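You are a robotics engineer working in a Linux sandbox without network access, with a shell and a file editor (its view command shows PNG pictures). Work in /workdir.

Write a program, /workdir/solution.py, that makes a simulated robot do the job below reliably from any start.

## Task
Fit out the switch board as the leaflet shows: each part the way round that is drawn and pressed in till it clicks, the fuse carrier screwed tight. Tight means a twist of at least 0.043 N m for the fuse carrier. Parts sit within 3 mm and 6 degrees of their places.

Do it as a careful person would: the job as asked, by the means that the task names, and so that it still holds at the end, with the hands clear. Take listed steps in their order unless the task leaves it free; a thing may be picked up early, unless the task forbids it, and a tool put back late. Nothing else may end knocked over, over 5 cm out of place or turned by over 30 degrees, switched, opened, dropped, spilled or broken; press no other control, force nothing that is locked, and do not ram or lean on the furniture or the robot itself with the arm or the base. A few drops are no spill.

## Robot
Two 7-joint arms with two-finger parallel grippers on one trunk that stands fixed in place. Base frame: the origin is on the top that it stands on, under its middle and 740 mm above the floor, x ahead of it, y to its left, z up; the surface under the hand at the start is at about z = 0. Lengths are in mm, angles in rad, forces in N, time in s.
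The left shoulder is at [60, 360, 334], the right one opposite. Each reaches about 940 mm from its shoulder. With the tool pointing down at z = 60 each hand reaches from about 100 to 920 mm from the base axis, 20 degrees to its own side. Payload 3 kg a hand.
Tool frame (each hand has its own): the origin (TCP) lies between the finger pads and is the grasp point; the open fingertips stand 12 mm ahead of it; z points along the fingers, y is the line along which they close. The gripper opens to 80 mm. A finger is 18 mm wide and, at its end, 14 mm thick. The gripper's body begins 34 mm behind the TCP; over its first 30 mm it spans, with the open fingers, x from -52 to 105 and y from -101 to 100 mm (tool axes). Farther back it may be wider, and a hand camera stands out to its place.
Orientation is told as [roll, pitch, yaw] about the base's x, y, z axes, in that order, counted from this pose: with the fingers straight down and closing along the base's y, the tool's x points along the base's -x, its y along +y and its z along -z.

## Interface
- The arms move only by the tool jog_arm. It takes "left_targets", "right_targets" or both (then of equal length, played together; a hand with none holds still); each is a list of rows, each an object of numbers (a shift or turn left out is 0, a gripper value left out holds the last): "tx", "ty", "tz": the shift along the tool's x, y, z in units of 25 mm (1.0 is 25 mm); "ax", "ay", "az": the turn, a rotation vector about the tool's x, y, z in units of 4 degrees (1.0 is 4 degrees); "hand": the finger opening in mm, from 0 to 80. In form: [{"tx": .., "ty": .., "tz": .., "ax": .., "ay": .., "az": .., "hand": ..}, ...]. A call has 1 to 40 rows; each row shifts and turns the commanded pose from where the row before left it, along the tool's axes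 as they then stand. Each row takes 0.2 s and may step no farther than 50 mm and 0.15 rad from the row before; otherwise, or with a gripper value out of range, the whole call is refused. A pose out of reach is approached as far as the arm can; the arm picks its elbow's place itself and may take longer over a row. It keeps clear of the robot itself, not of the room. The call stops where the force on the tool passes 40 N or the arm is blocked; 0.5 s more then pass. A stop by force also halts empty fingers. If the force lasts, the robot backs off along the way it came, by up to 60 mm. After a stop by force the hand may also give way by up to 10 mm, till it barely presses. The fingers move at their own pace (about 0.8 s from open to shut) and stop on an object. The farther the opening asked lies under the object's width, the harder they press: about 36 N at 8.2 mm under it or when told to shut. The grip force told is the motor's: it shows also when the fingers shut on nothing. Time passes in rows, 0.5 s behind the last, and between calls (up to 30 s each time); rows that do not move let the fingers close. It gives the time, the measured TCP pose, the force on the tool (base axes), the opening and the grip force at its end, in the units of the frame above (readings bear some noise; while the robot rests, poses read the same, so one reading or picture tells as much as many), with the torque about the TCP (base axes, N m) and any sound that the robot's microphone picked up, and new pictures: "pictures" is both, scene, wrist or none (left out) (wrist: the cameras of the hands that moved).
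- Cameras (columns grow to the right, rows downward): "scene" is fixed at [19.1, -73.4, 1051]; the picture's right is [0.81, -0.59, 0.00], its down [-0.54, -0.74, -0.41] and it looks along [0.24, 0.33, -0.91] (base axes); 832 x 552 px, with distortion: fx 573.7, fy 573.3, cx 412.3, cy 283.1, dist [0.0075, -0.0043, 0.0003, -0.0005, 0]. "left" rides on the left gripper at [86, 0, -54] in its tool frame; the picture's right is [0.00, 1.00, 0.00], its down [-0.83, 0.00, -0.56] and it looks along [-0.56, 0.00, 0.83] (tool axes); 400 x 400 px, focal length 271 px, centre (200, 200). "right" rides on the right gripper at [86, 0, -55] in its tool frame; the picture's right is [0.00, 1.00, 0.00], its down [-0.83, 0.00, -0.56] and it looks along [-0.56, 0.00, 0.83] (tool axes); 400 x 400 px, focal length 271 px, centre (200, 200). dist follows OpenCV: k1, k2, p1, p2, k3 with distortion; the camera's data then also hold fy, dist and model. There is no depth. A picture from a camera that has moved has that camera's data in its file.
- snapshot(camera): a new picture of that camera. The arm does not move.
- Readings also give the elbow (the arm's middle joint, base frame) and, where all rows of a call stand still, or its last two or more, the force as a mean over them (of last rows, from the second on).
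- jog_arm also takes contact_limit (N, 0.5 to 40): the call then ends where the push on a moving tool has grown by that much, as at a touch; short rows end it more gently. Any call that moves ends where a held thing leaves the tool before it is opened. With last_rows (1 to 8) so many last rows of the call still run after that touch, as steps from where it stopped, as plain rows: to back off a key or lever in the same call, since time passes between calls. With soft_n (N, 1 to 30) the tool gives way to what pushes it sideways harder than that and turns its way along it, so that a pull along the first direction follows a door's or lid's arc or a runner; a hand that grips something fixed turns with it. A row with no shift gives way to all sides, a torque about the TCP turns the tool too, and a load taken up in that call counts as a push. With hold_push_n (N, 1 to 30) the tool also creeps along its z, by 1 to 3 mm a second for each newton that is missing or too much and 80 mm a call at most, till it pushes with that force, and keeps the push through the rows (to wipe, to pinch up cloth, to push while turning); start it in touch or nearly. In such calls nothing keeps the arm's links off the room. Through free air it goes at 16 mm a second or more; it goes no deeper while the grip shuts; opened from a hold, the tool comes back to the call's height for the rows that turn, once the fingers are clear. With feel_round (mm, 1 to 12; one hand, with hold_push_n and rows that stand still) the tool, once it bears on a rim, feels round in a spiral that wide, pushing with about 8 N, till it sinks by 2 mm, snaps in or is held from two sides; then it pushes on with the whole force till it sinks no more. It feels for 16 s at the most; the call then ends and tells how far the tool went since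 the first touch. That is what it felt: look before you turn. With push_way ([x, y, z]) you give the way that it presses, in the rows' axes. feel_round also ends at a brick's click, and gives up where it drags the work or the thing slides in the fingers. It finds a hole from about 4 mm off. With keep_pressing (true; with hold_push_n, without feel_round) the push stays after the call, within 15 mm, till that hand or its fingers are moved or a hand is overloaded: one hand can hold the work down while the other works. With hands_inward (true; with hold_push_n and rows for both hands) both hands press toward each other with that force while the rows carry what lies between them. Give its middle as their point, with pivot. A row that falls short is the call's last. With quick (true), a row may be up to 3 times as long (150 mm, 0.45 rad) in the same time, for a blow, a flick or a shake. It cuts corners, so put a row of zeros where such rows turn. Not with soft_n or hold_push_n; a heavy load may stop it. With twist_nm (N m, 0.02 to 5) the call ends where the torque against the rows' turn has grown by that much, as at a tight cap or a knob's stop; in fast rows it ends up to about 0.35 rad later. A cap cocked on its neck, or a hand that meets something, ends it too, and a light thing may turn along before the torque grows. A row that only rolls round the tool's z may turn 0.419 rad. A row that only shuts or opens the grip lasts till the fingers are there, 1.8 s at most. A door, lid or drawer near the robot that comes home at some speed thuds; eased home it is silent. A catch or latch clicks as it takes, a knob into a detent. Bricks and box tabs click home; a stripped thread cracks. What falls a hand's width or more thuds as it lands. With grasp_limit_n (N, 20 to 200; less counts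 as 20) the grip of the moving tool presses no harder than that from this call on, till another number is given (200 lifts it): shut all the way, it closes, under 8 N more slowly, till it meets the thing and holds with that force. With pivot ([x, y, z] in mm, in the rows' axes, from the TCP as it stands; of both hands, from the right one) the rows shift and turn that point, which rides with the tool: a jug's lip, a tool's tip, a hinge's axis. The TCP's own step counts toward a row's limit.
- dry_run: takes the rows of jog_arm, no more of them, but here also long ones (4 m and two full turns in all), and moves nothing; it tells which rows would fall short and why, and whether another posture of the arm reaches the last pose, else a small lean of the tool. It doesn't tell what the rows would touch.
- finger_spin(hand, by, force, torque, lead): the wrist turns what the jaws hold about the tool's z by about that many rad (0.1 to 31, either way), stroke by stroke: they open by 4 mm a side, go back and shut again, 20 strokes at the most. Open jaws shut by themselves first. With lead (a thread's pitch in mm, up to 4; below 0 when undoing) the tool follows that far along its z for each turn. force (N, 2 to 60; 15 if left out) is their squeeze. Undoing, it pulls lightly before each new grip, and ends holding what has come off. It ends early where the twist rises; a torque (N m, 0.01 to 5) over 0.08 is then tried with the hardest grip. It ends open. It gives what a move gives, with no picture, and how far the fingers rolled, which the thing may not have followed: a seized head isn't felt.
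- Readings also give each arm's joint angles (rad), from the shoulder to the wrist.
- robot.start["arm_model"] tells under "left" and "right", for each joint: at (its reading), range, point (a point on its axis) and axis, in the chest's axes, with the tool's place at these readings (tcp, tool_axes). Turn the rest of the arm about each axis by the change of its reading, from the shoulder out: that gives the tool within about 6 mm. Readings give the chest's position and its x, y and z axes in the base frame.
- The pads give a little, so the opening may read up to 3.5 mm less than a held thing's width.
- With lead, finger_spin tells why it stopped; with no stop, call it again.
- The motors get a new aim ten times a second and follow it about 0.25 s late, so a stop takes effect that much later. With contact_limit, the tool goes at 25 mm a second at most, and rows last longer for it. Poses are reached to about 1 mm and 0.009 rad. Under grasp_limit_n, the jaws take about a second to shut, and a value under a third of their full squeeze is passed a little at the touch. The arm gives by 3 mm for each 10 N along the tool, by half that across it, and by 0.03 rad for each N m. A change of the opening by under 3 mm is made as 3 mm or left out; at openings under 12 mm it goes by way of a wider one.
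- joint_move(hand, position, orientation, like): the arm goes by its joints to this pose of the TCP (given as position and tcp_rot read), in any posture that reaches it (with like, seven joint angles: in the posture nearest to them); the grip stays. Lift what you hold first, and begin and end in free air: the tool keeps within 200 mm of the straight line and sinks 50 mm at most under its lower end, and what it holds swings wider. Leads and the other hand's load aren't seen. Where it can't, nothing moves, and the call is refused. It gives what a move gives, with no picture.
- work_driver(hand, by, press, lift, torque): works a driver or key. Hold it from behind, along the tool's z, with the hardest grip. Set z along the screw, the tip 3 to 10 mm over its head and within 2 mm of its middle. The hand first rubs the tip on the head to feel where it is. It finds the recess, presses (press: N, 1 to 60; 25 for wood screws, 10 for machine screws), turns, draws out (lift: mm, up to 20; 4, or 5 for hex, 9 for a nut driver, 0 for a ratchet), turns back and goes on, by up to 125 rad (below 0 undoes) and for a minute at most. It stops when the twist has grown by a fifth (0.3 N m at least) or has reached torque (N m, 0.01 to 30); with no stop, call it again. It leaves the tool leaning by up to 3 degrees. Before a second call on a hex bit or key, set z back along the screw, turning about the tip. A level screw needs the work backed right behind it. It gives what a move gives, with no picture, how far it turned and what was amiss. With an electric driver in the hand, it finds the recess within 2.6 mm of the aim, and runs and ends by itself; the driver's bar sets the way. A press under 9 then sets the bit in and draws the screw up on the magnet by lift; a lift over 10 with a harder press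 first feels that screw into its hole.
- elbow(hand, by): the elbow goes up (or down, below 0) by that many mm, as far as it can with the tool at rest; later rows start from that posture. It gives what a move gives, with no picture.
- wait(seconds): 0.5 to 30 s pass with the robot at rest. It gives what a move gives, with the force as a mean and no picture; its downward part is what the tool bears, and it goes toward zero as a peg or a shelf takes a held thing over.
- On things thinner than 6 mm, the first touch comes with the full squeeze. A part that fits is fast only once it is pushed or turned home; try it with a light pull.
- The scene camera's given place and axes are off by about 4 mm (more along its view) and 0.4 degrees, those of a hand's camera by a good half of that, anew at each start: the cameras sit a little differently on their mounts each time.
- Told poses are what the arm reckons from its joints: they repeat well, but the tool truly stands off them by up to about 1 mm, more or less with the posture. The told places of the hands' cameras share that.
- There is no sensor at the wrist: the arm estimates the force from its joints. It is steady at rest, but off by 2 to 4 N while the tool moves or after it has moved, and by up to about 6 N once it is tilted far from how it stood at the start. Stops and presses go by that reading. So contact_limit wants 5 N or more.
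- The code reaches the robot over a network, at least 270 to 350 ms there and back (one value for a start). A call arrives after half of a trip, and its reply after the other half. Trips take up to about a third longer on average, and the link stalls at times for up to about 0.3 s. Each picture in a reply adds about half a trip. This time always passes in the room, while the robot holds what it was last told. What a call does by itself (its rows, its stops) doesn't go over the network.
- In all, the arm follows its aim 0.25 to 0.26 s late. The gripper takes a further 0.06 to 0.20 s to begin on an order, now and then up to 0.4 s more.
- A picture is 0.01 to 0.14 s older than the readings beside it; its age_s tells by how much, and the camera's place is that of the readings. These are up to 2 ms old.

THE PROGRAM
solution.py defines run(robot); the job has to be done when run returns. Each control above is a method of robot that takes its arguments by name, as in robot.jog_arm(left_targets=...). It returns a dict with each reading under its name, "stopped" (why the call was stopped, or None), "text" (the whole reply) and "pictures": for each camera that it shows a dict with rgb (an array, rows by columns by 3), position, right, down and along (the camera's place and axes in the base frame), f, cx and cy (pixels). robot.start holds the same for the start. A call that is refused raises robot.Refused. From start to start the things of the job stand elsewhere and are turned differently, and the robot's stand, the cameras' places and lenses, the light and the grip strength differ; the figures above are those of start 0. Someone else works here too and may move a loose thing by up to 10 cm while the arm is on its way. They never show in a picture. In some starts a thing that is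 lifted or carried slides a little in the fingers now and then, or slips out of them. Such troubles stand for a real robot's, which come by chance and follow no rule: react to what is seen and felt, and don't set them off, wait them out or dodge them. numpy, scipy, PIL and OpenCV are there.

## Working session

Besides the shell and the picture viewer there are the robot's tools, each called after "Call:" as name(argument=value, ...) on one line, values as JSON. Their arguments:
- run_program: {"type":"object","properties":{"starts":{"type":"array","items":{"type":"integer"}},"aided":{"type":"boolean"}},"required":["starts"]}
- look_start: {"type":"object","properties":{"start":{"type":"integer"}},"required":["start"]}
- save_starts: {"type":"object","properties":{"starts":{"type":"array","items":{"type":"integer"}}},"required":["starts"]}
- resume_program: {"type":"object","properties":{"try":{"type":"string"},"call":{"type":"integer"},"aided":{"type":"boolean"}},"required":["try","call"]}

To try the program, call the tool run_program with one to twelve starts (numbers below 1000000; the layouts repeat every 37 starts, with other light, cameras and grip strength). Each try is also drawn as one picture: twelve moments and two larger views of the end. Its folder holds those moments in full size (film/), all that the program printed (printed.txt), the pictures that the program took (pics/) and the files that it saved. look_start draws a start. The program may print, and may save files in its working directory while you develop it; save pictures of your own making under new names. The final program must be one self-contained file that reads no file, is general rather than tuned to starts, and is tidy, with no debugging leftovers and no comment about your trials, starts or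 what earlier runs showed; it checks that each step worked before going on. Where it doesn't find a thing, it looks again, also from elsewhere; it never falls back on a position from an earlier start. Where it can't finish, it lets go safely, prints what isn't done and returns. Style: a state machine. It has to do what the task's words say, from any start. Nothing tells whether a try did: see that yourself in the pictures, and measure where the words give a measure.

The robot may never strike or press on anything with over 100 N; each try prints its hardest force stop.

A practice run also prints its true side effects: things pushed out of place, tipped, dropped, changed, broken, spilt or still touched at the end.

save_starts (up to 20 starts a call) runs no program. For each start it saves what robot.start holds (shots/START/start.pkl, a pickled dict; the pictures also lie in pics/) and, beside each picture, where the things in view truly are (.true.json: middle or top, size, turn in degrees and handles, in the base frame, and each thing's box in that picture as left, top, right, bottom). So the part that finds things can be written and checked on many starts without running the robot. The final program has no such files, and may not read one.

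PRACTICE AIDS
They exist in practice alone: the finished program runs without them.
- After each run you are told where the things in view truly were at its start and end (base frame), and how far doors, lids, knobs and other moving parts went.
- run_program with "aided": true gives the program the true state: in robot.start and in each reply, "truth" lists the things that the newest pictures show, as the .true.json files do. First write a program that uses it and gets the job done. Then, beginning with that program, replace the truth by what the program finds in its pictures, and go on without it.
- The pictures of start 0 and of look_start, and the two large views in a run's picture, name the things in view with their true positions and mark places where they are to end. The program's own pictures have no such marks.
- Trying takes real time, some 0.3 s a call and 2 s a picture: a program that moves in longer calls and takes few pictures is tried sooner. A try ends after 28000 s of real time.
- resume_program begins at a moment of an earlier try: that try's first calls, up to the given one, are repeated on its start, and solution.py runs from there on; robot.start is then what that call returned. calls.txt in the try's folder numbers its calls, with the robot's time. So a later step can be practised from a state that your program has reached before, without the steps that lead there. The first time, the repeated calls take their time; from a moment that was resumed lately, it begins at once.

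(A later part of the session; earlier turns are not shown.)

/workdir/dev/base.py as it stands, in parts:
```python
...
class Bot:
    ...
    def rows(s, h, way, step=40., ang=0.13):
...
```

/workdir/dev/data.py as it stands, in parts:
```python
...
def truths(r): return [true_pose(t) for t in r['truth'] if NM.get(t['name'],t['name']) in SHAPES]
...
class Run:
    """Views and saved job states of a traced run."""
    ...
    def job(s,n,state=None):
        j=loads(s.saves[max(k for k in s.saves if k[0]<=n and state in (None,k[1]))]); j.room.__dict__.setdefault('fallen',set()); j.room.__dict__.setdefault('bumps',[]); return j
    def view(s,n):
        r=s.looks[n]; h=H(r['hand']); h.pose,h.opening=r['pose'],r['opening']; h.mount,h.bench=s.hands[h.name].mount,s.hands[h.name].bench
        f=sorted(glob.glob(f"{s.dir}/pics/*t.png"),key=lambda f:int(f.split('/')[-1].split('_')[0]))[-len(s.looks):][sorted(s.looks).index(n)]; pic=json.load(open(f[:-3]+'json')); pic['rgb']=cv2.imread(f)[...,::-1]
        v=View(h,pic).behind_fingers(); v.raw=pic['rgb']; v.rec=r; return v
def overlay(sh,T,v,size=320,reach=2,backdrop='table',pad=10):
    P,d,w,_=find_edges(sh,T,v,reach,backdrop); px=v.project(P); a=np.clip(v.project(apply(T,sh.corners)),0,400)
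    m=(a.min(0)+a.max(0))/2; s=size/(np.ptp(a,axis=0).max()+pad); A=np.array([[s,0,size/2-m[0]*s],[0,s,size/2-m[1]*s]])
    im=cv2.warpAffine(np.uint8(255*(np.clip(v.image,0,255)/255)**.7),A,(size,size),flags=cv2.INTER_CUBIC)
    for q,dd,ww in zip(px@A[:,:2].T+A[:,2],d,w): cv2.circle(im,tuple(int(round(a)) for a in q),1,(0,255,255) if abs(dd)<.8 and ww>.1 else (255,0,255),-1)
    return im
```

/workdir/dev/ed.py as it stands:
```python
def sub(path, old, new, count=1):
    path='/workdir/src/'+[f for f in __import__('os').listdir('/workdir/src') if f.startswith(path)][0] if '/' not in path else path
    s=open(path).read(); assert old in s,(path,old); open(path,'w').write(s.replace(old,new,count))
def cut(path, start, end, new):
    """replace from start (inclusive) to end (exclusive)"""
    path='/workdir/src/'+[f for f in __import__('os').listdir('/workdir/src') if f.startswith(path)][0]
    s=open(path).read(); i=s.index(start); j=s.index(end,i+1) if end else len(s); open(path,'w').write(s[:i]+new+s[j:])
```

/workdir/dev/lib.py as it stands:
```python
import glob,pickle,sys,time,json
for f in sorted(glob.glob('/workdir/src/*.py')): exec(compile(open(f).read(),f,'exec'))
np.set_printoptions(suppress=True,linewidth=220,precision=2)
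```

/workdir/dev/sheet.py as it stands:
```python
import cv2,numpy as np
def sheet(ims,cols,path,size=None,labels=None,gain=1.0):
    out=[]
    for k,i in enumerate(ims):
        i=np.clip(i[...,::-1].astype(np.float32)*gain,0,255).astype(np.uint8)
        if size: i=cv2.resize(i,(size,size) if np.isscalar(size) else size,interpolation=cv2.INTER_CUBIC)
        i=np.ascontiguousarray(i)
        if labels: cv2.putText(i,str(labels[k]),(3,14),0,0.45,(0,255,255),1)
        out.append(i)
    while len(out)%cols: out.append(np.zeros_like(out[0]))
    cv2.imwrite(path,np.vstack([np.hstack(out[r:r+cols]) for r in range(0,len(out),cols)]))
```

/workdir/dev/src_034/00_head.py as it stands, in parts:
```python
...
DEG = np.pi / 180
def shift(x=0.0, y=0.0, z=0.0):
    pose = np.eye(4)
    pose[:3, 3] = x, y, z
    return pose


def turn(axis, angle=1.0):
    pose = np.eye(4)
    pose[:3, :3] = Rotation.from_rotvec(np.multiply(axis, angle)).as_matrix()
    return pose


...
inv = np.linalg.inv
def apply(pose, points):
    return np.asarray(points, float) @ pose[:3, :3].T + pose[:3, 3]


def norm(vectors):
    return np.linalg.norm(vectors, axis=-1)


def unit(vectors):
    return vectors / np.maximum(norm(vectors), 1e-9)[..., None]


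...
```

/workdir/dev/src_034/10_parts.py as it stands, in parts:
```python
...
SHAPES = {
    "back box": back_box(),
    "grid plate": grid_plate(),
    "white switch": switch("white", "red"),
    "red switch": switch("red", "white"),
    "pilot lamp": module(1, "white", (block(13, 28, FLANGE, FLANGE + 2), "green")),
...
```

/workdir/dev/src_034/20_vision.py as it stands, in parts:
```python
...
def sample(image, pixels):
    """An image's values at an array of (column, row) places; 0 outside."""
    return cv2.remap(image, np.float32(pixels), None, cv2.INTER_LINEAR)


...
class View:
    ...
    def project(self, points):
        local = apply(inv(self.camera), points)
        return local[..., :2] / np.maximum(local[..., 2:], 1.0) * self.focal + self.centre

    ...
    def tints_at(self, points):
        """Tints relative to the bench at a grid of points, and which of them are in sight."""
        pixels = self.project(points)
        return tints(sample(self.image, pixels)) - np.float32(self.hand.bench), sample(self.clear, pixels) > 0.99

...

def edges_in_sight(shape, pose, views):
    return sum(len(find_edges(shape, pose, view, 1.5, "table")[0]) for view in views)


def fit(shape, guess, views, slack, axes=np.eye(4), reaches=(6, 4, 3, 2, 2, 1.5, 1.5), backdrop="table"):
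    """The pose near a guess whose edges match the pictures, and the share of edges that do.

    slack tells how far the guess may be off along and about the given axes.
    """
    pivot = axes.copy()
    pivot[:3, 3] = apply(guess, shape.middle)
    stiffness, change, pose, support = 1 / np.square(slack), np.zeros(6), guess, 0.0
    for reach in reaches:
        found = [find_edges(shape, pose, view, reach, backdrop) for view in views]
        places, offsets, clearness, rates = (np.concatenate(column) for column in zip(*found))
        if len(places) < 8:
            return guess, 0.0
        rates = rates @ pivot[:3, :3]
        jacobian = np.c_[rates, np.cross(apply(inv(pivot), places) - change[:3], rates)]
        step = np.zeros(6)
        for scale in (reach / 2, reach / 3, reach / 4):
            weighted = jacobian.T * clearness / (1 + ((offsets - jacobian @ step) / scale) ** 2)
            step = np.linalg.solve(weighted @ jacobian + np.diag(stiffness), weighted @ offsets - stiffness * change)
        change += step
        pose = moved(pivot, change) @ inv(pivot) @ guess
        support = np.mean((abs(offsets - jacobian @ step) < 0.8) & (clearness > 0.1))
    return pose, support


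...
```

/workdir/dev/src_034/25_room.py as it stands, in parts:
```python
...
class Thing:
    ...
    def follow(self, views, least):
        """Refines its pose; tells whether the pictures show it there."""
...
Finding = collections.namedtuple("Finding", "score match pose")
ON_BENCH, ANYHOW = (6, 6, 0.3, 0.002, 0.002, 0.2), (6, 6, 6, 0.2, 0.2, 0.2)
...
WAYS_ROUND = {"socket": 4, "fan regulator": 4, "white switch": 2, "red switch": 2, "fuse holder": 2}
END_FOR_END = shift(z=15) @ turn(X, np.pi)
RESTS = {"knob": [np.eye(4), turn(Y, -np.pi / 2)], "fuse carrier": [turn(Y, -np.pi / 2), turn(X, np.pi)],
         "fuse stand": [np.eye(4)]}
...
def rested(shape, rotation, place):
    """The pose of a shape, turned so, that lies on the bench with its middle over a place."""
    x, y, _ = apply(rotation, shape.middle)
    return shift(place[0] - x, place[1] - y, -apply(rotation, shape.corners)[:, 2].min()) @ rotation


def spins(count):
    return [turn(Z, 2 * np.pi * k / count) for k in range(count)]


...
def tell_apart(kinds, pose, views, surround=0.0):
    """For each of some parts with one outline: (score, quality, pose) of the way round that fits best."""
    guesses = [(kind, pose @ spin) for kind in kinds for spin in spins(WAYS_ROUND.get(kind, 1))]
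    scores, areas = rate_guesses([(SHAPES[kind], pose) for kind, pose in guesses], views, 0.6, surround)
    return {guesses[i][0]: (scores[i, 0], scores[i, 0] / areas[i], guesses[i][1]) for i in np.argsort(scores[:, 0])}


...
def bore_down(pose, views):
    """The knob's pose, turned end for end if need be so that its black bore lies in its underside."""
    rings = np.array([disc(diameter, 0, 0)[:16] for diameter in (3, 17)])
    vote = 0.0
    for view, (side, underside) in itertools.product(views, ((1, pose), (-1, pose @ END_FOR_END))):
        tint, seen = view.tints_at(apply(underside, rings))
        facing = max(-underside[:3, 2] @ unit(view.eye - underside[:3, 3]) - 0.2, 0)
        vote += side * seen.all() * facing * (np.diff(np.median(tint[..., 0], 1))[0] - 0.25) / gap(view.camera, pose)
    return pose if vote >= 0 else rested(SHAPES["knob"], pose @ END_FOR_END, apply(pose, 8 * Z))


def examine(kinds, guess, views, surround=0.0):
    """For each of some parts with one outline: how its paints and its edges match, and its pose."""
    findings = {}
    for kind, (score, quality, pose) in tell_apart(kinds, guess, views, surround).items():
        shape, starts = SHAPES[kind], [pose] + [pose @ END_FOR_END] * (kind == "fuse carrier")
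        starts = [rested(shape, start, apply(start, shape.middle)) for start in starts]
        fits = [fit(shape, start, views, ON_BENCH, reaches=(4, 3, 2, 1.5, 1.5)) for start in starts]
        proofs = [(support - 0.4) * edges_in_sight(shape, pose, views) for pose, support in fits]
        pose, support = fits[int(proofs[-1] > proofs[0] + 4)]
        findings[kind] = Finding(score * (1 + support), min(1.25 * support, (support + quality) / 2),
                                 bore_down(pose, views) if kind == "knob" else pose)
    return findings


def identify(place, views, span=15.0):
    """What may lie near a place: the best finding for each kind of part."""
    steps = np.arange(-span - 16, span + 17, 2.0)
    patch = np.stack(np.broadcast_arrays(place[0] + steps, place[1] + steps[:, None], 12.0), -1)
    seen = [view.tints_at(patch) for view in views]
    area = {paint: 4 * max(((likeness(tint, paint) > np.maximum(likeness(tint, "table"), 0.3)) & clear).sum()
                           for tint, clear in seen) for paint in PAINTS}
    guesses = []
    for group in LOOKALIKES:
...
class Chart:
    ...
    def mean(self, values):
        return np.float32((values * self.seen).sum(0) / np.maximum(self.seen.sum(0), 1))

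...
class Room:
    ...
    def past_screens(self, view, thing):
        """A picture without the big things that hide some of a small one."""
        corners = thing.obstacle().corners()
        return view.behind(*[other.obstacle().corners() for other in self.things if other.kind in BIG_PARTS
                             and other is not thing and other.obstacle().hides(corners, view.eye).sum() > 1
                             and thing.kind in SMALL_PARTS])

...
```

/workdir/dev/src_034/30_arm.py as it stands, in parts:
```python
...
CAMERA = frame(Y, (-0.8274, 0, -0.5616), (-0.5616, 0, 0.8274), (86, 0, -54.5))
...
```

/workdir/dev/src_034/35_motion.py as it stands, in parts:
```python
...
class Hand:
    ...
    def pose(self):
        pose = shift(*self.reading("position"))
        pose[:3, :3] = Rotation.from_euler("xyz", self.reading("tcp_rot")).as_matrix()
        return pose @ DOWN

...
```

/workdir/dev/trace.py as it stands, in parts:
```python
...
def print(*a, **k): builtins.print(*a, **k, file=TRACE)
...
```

View /workdir/runs/034_start94/film.png

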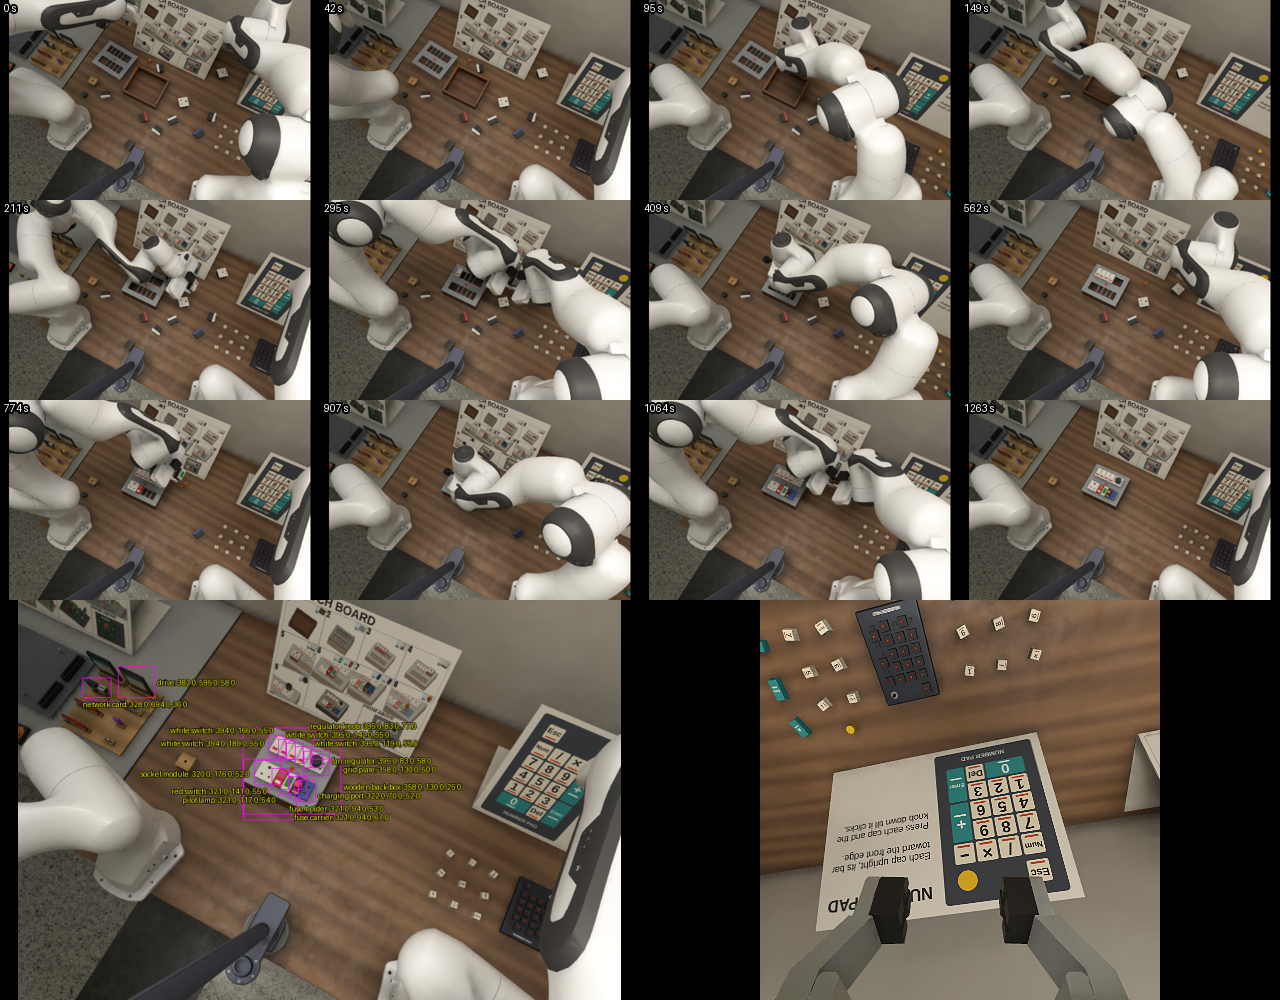

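```bash
cd /workdir && cat > dev/t45.py <<'E'
exec(open('dev/data.py').read())
ims=[]
for d in sorted(glob.glob('runs/03[234]*')):
    if d[-10:] in ('33_start53','33_start93','32_start53','32_start93'): continue
    R=Run(d.split('/')[-1]); room=R.job(40).room
    l=max(room.leaflets[1:],key=lambda l:l.pose[1,3]); foot=l.pose@shift(-l.half[0],0,l.half[2])
    u,w=np.meshgrid(np.arange(130,-130,-0.65),np.arange(75,0,-0.65)); P=apply(foot,np.stack([w,u,0*u],-1)); best=None
    for n in sorted(R.looks)[::2]:
        r=R.looks[n]; cam=r['pose']@CAMERA; loc=apply(inv(cam),P[::57,::100].reshape(-1,3))
        if (loc[:,2]>20).all() and (abs(loc[:,:2]/loc[:,2:])<0.72).all():
            sc=norm(loc).mean()+400*(r['load'] is not None)+300*((loc[:,1]/loc[:,2]).max()>0.15)
            if best is None or sc<best[0]: best=(sc,n)
    if best is None: continue
    v=R.view(best[1]); im=sample(v.image,v.project(P)); ims.append(np.uint8(np.clip(im/np.percentile(im,95)*240,0,255)))
while len(ims)%3: ims.append(np.zeros_like(ims[0]))
cv2.imwrite('/tmp/a.png',np.vstack([np.hstack(ims[i:i+3]) for i in range(0,len(ims),3)])[...,::-1])
E
python3 dev/t45.py; python3 dev/show.py 034_start93 655 690 -v | cut -c1-260;  python3 dev/show.py 034_start95 600 640 -v | cut -c1-260; grep -h "carrier" runs/034_start9[35]/trace.txt | grep follow | cut -c1-220
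```

```text
== 034_start93
#655 1346s VERIFY charging port
 #656 follow board True [0.62 0.62 0.32 0.25 0.32 0.28] [-0.05 0.3 -0.02] 0.2 
 seen 0.67 [-0.55 -0.04 1.7 -0. 0.01 0. ] True
 way 2.1 fuse carrier [ 83. 684. 8.] left SET_DOWN tilt 24 w 16.0 cpu 1.3
#656 1346s FETCH fuse carrier
 #659 follow fuse carrier True [ 0.44 -0.48 0.45 0.44] [ 2.5 -0.72 0.03] 2.5 
 #661 follow fuse carrier True [ 0.3 -0.4 0.3 0.29] [-0.62 -0.85 -0.01] 2.7 
 #662 jog_arm stopped in row 5 (left hand): the force on the tool changed by as much as was asked; the c {} F [0.5, -1.6, 0.5] w 29.9
 #663 jog_arm stopped in row 2 (left hand): the force on the tool changed by as much as was asked; the c {} F [-0.2, -2.2, 0.4] w 29.9
FETCH: the left hand touched something on its way to the fuse carrier
#663 1362s RECOVER fuse carrier
#664 1363s LOOK_AROUND fuse carrier
 #665 POSTURE [-1.74 -0.03 0.37 2.5 -0.12 1. -3.39] [-1.323, -0.028, -0.049, 2.501, -0.133, 1.005, -3.379]
 things fuse stand 262,684; knob 306,754; fuse carrier 81,688; board 419,689 clutter 20
 way 2.9 fuse carrier [ 82. 689. 8.] left SET_DOWN tilt 24 w 36.0 cpu 1.4
#670 1375s FETCH fuse carrier
 #673 follow fuse carrier False [ 0.15 -0.4 0.11 0.14] [0. 0. 0.] 0.0 
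FETCH: the fuse carrier is not where it was
#673 1383s RECOVER fuse carrier
#673 1383s LOOK_AROUND fuse carrier
 #674 POSTURE [-0.65 -0.02 -0.87 2.48 -0. 1.02 -3.09] [-0.956, -0.017, -0.567, 2.478, 0.009, 1.03, -3.098]
 #679 follow fuse carrier False [ 0.23 -0.42 0.24 0.19] [0. 0. 0.] 0.0 
 things fuse stand 262,684; knob 306,754; board 419,689; fuse carrier 95,691 clutter 20
 way 2.6 fuse carrier [ 95. 692. 8.] left SET_DOWN tilt 31 w 16.0 cpu 1.5
#679 1392s FETCH fuse carrier
 #682 follow fuse carrier True [ 0.47 -0.65 0.45 0.34] [-1.94 1.07 0.11] 0.3 
 #684 follow fuse carrier True [ 0.53 -0.48 0.53 0.31] [ 2.86 -1.25 -0.02] 0.9 
#687 1408s SET_DOWN fuse carrier
== 034_start95
 #602 jog_arm stopped in row 10 (right hand): the force on the tool changed by as much as was asked; the {'heard': 'snap'} F [0.5, 0.8, 2.7] w 0.0
 pressed again 82.2 snap
#604 1124s VERIFY charging port
 #605 follow board True [0.62 0.62 0.35 0.3 0.34 0.31] [ 0.05 0.33 -0.07] 0.1 
 seen 0.67 [-0.68 0.04 1.77 0. 0. -0. ] True
 way 2.2 fuse carrier [ 91. 180. 8.] right SET_DOWN tilt 8 w 36.0 cpu 1.1
#605 1124s FETCH fuse carrier
 #609 follow fuse carrier False [ 0.25 -0.5 0.27 0.28] [0. 0. 0.] 0.0 
FETCH: the fuse carrier is not where it was
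#609 1133s RECOVER fuse carrier
#609 1133s LOOK_AROUND fuse carrier
 things board 382,201; fuse stand 261,385; knob 158,150; fuse carrier 91,178 clutter 9
 way 2.4 fuse carrier [ 91. 178. 8.] right SET_DOWN tilt 16 w 36.0 cpu 1.2
#617 1144s FETCH fuse carrier
 #619 follow fuse carrier False [ 0.14 -0.45 0.15 0.22] [0. 0. 0.] 0.0 
FETCH: the fuse carrier is not where it was
#619 1149s RECOVER fuse carrier
#619 1149s LOOK_AROUND fuse carrier
 #627 follow fuse carrier False [ 0.22 -0.49 0.21 0.19] [0. 0. 0.] 0.0 
 things board 382,201; fuse stand 261,385; knob 158,150; fuse carrier 106,177 clutter 9
 way 2.4 fuse carrier [107. 177. 8.] right SET_DOWN tilt 0 w 16.0 cpu 1.2
#627 1163s FETCH fuse carrier
 #631 follow fuse carrier True [ 0.7 -0.56 0.72 0.51] [-0.3 0.34 0.17] 3.3 
 #633 follow fuse carrier True [ 0.6 -0.45 0.6 0.58] [-0.26 0.77 0.04] 0.6 
#636 1180s SET_DOWN fuse carrier
 #639 grip [0.53 0.53 0.15] [-1.43 0.31 1.51] [-0. 0.59 -0.02]
 way 0.2 fuse carrier [371. 22. 8.] left HAND_OVER tilt 0 w 16.0 cpu 0.3
   #659 follow fuse carrier True [ 0.44 -0.48  0.45  0.44] [ 2.5  -0.72  0.03] 2.5 [('fuse carrier', [13.4, 6.9, 0.1], -20.0, 90)]
   #661 follow fuse carrier True [ 0.3  -0.4   0.3   0.29] [-0.62 -0.85 -0.01] 2.7 [('fuse carrier', [14.1, 7.7, 0.1], -20.0, 90)]
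   #673 follow fuse carrier False [ 0.15 -0.4   0.11  0.14] [0. 0. 0.] 0.0 [('fuse carrier', [14.3, 3.5, 0.2], 59.0, 90)]
   #679 follow fuse carrier False [ 0.23 -0.42  0.24  0.19] [0. 0. 0.] 0.0 [('fuse carrier', [14.3, 3.5, 0.2], 59.0, 90)]
   #682 follow fuse carrier True [ 0.47 -0.65  0.45  0.34] [-1.94  1.07  0.11] 0.3 [('fuse carrier', [2.5, -0.8, 0.1], 59.0, 90)]
   #684 follow fuse carrier True [ 0.53 -0.48  0.53  0.31] [ 2.86 -1.25 -0.02] 0.9 [('fuse carrier', [-0.3, 0.5, 0.1], 59.0, 90)]
   #701 follow fuse carrier True [ 0.8  -0.54  0.79  0.59] [ 0.44 -1.04 -0.06] 0.8 [('fuse carrier', [0.6, 0.2, 0.2], -120.0, 90)]
   #703 follow fuse carrier True [ 0.67 -0.36  0.69  0.61] [-0.04  0.13  0.02] 0.6 [('fuse carrier', [0.7, 0.1, 0.1], -120.0, 90)]
   #609 follow fuse carrier False [ 0.25 -0.5   0.27  0.28] [0. 0. 0.] 0.0 [('fuse carrier', [15.0, -0.5, 0.2], -47.0, 90)]
   #619 follow fuse carrier False [ 0.14 -0.45  0.15  0.22] [0. 0. 0.] 0.0 [('fuse carrier', [14.6, 0.8, 0.1], -47.0, 90)]
   #627 follow fuse carrier False [ 0.22 -0.49  0.21  0.19] [0. 0. 0.] 0.0 [('fuse carrier', [14.6, 0.8, 0.1], -47.0, 90)]
   #631 follow fuse carrier True [ 0.7  -0.56  0.72  0.51] [-0.3   0.34  0.17] 3.3 [('fuse carrier', [-0.5, 1.4, 0.1], -47.0, 90)]
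   #633 follow fuse carrier True [ 0.6  -0.45  0.6   0.58] [-0.26  0.77  0.04] 0.6 [('fuse carrier', [-0.3, 0.6, 0.1], -47.0, 90)]
   #648 follow fuse carrier True [ 0.62 -0.65  0.59  0.6 ] [ 0.92 -3.58 -0.05] 1.2 [('fuse carrier', [-0.4, 0.8, 0.1], -45.0, 90)]
   #650 follow fuse carrier True [ 0.64 -0.49  0.69  0.63] [0.02 0.39 0.04] 0.4 [('fuse carrier', [-0.4, 0.4, 0.1], -45.0, 90)]
```

View /tmp/a.png

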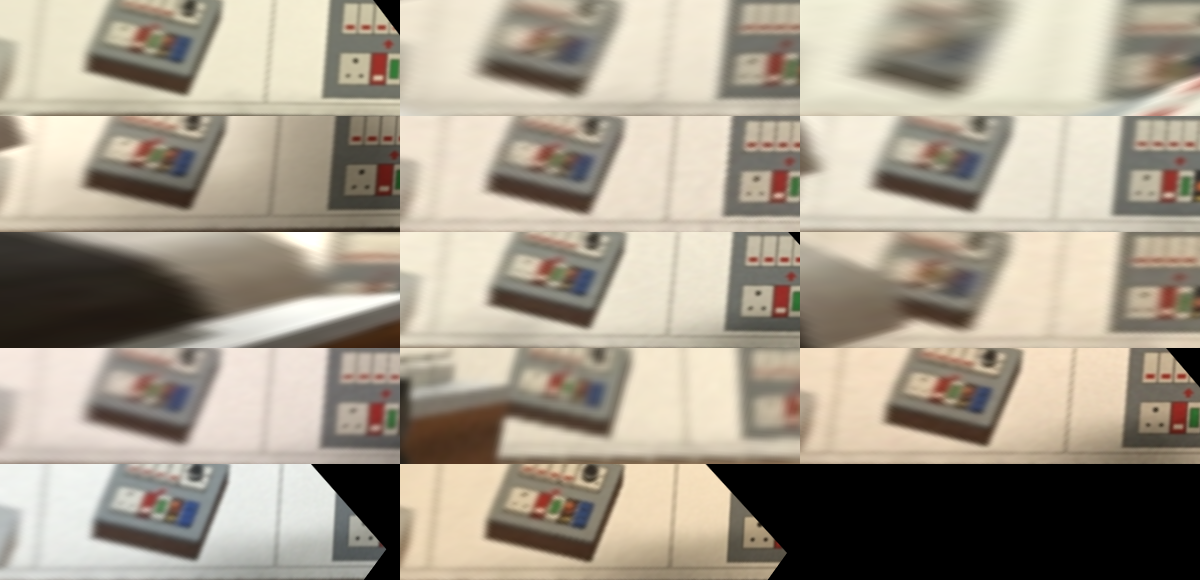

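```bash
cd /workdir && cat > dev/t46.py <<'E'
exec(open('dev/data.py').read())
ims=[]; sh=SHAPES['fuse carrier']
for name,ns in (('034_start93',(659,661,673,682)),('034_start95',(609,619,631,633))):
    R=Run(name)
    for n in ns:
        v=R.view(n); t=R.job(n-1,'FETCH').way.thing; t.follow([v],0)
        T=[p for k,p in truths(v.rec) if k=='fuse carrier'][0]; q,s=fit(sh,T,[v],ON_BENCH,reaches=(4,3,2,1.5,1.5))
        print(n,'est',np.arctan2(*t.pose[1::-1,2])/DEG//1,'true',np.arctan2(*T[1::-1,2])/DEG//1,'support of truth %.2f'%s,edges_in_sight(sh,q,[v]))
        ims.append(overlay(sh,t.pose,v,300,1.5,pad=70))
cv2.imwrite('/tmp/a.png',np.vstack([np.hstack(ims[i:i+4]) for i in range(0,len(ims),4)])[...,::-1])
E
python3 dev/t46.py
```

```text
659 est 70.0 true 160.0 support of truth 0.69 58
661 est 67.0 true 160.0 support of truth 0.62 53
673 est -130.0 true -121.0 support of truth 0.02 53
682 est 150.0 true -121.0 support of truth 0.00 53
609 est 39.0 true 133.0 support of truth 0.66 70
619 est -123.0 true 133.0 support of truth 0.59 82
631 est 132.0 true 133.0 support of truth 0.72 81
633 est 132.0 true 133.0 support of truth 0.59 83
```

View /tmp/a.png

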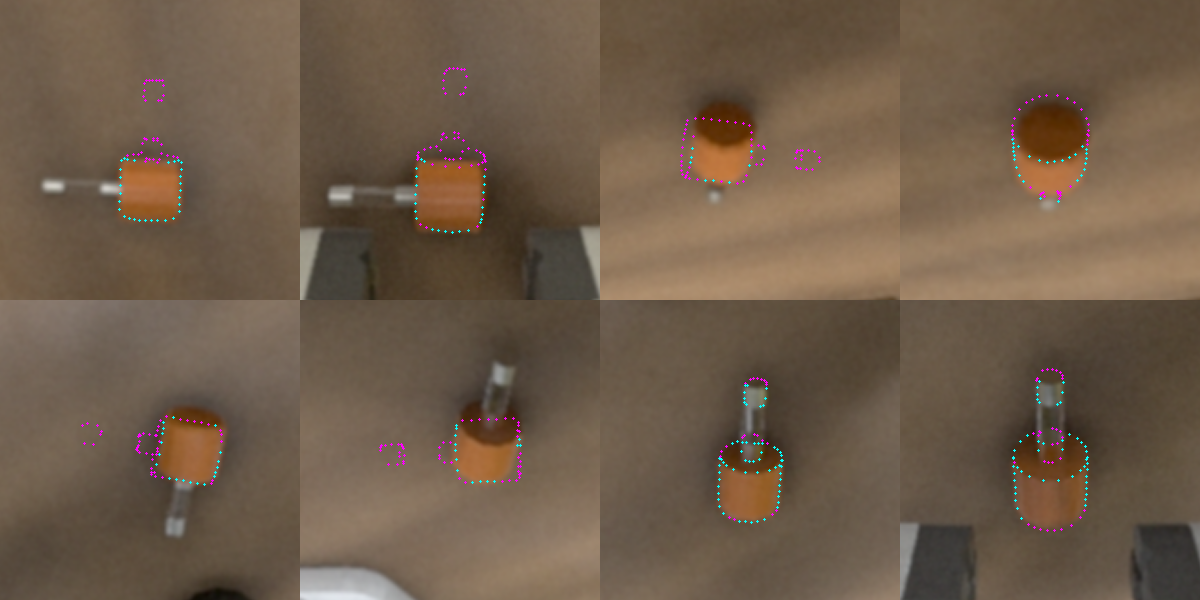

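```bash
cd /workdir && cat > /tmp/e.py <<'E'
exec(open('dev/ed.py').read())
cut('25','        shape, starts = SHAPES[kind], [pose] + [pose @ END_FOR_END]','        findings[kind] = Finding(','''        shape, starts = SHAPES[kind], about_cap(pose) if kind == "fuse carrier" else [pose]
        starts = [rested(shape, start, apply(start, shape.middle)) for start in starts]
        fits = [fit(shape, start, views, ON_BENCH, reaches=(4, 3, 2, 1.5, 1.5)) for start in starts]
        proofs = [(support - 0.4) * edges_in_sight(shape, pose, views) for pose, support in fits]
        pose, support = fits[np.argmax(proofs) if max(proofs) > proofs[0] + 4 else 0]
''')
sub('25','''def examine(''','''def about_cap(pose):
    """The carrier's poses that leave its cap, which looks much the same from all sides, where it is."""
    cap = shift(*apply(pose, 7.5 * Z))
    return [cap @ spin @ inv(cap) @ pose for spin in spins(12)]


def examine(''')
sub('25','''END_FOR_END = shift(z=15) @ turn(X, np.pi)
''','')
sub('25','''    vote = 0.0
    for view, (side, underside) in itertools.product(views, ((1, pose), (-1, pose @ END_FOR_END))):''','''    vote, flipped = 0.0, pose @ shift(z=15) @ turn(X, np.pi)
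    for view, (side, underside) in itertools.product(views, ((1, pose), (-1, flipped))):''')
sub('25','pose @ END_FOR_END, apply(pose, 8 * Z))','flipped, apply(pose, 7.5 * Z))')
E
python3 /tmp/e.py; cat > dev/t47.py <<'E'
exec(open('dev/data.py').read())
sh=SHAPES['fuse carrier']; rows=[]
for d in sorted(glob.glob('runs/03[1-4]*')):
    R=Run(d.split('/')[-1])
    for n in sorted(R.looks):
        if R.looks[n]['state']!='FETCH': continue
        j=R.job(n-1,'FETCH'); t=j.way.thing
        if t.kind!='fuse carrier' or t.askew: continue
        v=j.room.past_screens(R.view(n),t); T=[np.array(x['centre']) for x in v.rec['truth'] if x['name']=='fuse carrier']
        if not T: continue
        out=[]; p0=t.pose
        for k in (0,3,6,8):
            t.pose=about_cap(p0)[k]; ok=t.follow([v],0.3); out.append(round(norm(t.middle-T[0]))*(1 if ok else -1))
        rows.append((d[-2:],n,out))
print(len(rows),[r for r in rows if max(np.abs(r[2]))>4 or min(r[2])<0])
E
timeout 280 python3 dev/t47.py; timeout 280 python3 dev/surv.py 034 031 2>&1 | cut -c1-200
```

```text
55 [('58', 1160, [1, 1, 1, 19]), ('58', 1224, [1, 1, 19, 1]), ('50', 712, [1, 1, 1, -18]), ('52', 621, [2, 2, 18, 19]), ('52', 623, [1, 1, 19, 19]), ('74', 693, [0, 20, 0, 0]), ('76', 561, [1, 2, 19, 1]), ('76', 576, [0, 20, 20, 0]), ('76', 578, [0, 0, 0, 20]), ('82', 597, [1, 1, 1, 19]), ('82', 612, [1, 1, 19, 1]), ('82', 614, [2, 19, 2, 19]), ('91', 51, [0, 20, 1, 1]), ('91', 65, [1, 1, 20, 19]), ('91', 67, [1, 19, 19, 19]), ('91', 611, [1, 1, 1, 19]), ('93', 684, [1, 1, 1, -18]), ('93', 703, [1, 20, 1, 1]), ('94', 50, [1, 1, 1, 19]), ('94', 577, [0, -16, 0, 0]), ('95', 633, [1, 1, 1, 19]), ('95', 648, [1, 1, 20, 1]), ('95', 650, [1, 1, 20, 20]), ('97', 578, [1, 1, 19, 19])]
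034_start53 13s sheets 2 [[4.0, 2.0], [6.0, 5.0]] caps missed 0/7 clutter 20 [] 
034_start91 11s sheets 2 [[3.0, 3.0], [4.0, 0.0]] caps missed 0/4 clutter 15 [] 
034_start93 17s sheets 2 [[1.0, -2.0], [3.0, 3.0]] caps missed 0/6 clutter 20 [] 
034_start94 9s sheets 2 [[3.0, 0.0], [1.0, 1.0]] caps missed 0/3 clutter 11 [] 
034_start95 11s sheets 2 [[2.0, 7.0], [1.0, 1.0]] caps missed 0/2 clutter 9 [] 
034_start97 10s sheets 2 [[4.0, 4.0]] caps missed 0/4 clutter 11 [] 
031_start58 10s sheets 2 [[2.0, 4.0], [4.0, 1.0]] caps missed 0/3 clutter 11 [] 
031_start60 9s sheets 2 [[4.0, 7.0]] caps missed 0/4 clutter 8 [] 
```

```bash
cd /workdir && cat > /tmp/e.py <<'E'
exec(open('dev/ed.py').read())
cut('25','def about_cap(','def identify(','''def along_fuse(pose, views):
    """The carrier's pose, turned about its cap if need be to where the pictures show the fuse's thin grey streak."""
    cap, votes = shift(*apply(pose, 7.5 * Z)), np.zeros(72)
    poses = np.array([cap @ spin @ inv(cap) @ pose for spin in spins(len(votes))])
    fuses = np.array([apply(each, np.outer(np.arange(-19.5, -3, 1.5), Z)) for each in poses])
    for view in views:
        beside = 6 * unit(np.cross(poses[:, None, :3, 2], fuses - view.eye))
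        tint, seen = (np.array(lines) for lines in zip(*[view.tints_at(fuses + k * beside) for k in (0, -1, 1)]))
        grey = tint[..., 2] - tint[..., 1]
        votes += (np.clip(grey[0] - np.maximum(grey[1:].max(0), -0.1) - 0.04, 0, 0.25) * seen.all(0)).sum(1)
    return poses[votes.argmax()] if votes.max() > 1.5 * votes[0] + 0.2 else pose


def examine(kinds, guess, views, surround=0.0):
    """For each of some parts with one outline: how its paints and its edges match, and its pose."""
    findings = {}
    guess = along_fuse(guess, views) if "fuse carrier" in kinds else guess
    for kind, (score, quality, pose) in tell_apart(kinds, guess, views, surround).items():
        shape = SHAPES[kind]
        pose = rested(shape, pose, apply(pose, shape.middle))
        pose, support = fit(shape, pose, views, ON_BENCH, reaches=(4, 3, 2, 1.5, 1.5))
        findings[kind] = Finding(score * (1 + support), min(1.25 * support, (support + quality) / 2),
                                 bore_down(pose, views) if kind == "knob" else pose)
    return findings


''')
cut('20','def edges_in_sight(','def fit(','')
E
python3 /tmp/e.py; sed -i 's/^sh=SHAPES\[.fuse carrier.\]; rows=\[\]/def about_cap(p):\n    cap=shift(*apply(p,7.5*Z)); return [cap@s@inv(cap)@p for s in spins(12)]\nrows=[]/' dev/t47.py; timeout 280 python3 dev/t47.py; timeout 280 python3 dev/surv.py 034 031 2>&1 | cut -c1-200
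```

```text
55 [('50', 695, [1, 1, 21, -18]), ('76', 578, [0, 5, 0, 0]), ('93', 682, [3, 3, 21, 3]), ('93', 684, [-1, -14, -20, -18]), ('94', 577, [0, -16, 0, -17])]
034_start53 12s sheets 2 [[4.0, 2.0], [6.0, 5.0]] caps missed 0/7 clutter 20 [] 
034_start91 10s sheets 2 [[3.0, 3.0], [4.0, 0.0]] caps missed 0/4 clutter 15 [] 
034_start93 16s sheets 2 [[1.0, -2.0], [3.0, 3.0]] caps missed 0/6 clutter 20 ['fuse carrier off 17 87'] 
034_start94 9s sheets 2 [[3.0, 0.0], [1.0, 1.0]] caps missed 0/3 clutter 11 [] 
034_start95 10s sheets 2 [[2.0, 7.0], [1.0, 1.0]] caps missed 0/2 clutter 9 [] 
034_start97 9s sheets 2 [[4.0, 4.0]] caps missed 0/4 clutter 11 [] 
031_start58 8s sheets 2 [[2.0, 4.0], [4.0, 1.0]] caps missed 0/3 clutter 11 [] 
031_start60 8s sheets 2 [[4.0, 7.0]] caps missed 0/4 clutter 8 [] 
```

```bash
cd /workdir && ls && wc -l src/*.py && awk 'length>120' src/*.py | head
```

```text
dev
pics
runs
shots
solution.py
src
start0
tmp
    76 src/00_head.py
   167 src/10_parts.py
   262 src/20_vision.py
   550 src/25_room.py
   148 src/30_arm.py
   393 src/35_motion.py
   398 src/40_plan.py
   408 src/50_job.py
  2402 total
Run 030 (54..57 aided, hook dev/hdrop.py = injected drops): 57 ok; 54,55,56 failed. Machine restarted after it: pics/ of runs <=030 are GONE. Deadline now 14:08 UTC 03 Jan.
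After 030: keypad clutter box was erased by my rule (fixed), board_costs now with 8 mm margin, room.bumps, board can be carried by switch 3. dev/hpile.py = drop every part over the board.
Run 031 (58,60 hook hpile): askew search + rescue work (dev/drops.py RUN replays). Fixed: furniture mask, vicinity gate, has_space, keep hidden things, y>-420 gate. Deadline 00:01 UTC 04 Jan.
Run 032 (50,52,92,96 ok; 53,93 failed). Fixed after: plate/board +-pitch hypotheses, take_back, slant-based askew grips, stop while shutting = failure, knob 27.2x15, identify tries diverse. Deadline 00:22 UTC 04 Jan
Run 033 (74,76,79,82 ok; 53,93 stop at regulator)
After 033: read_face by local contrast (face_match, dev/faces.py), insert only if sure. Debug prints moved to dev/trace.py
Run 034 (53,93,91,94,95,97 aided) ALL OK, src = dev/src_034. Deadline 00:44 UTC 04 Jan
```

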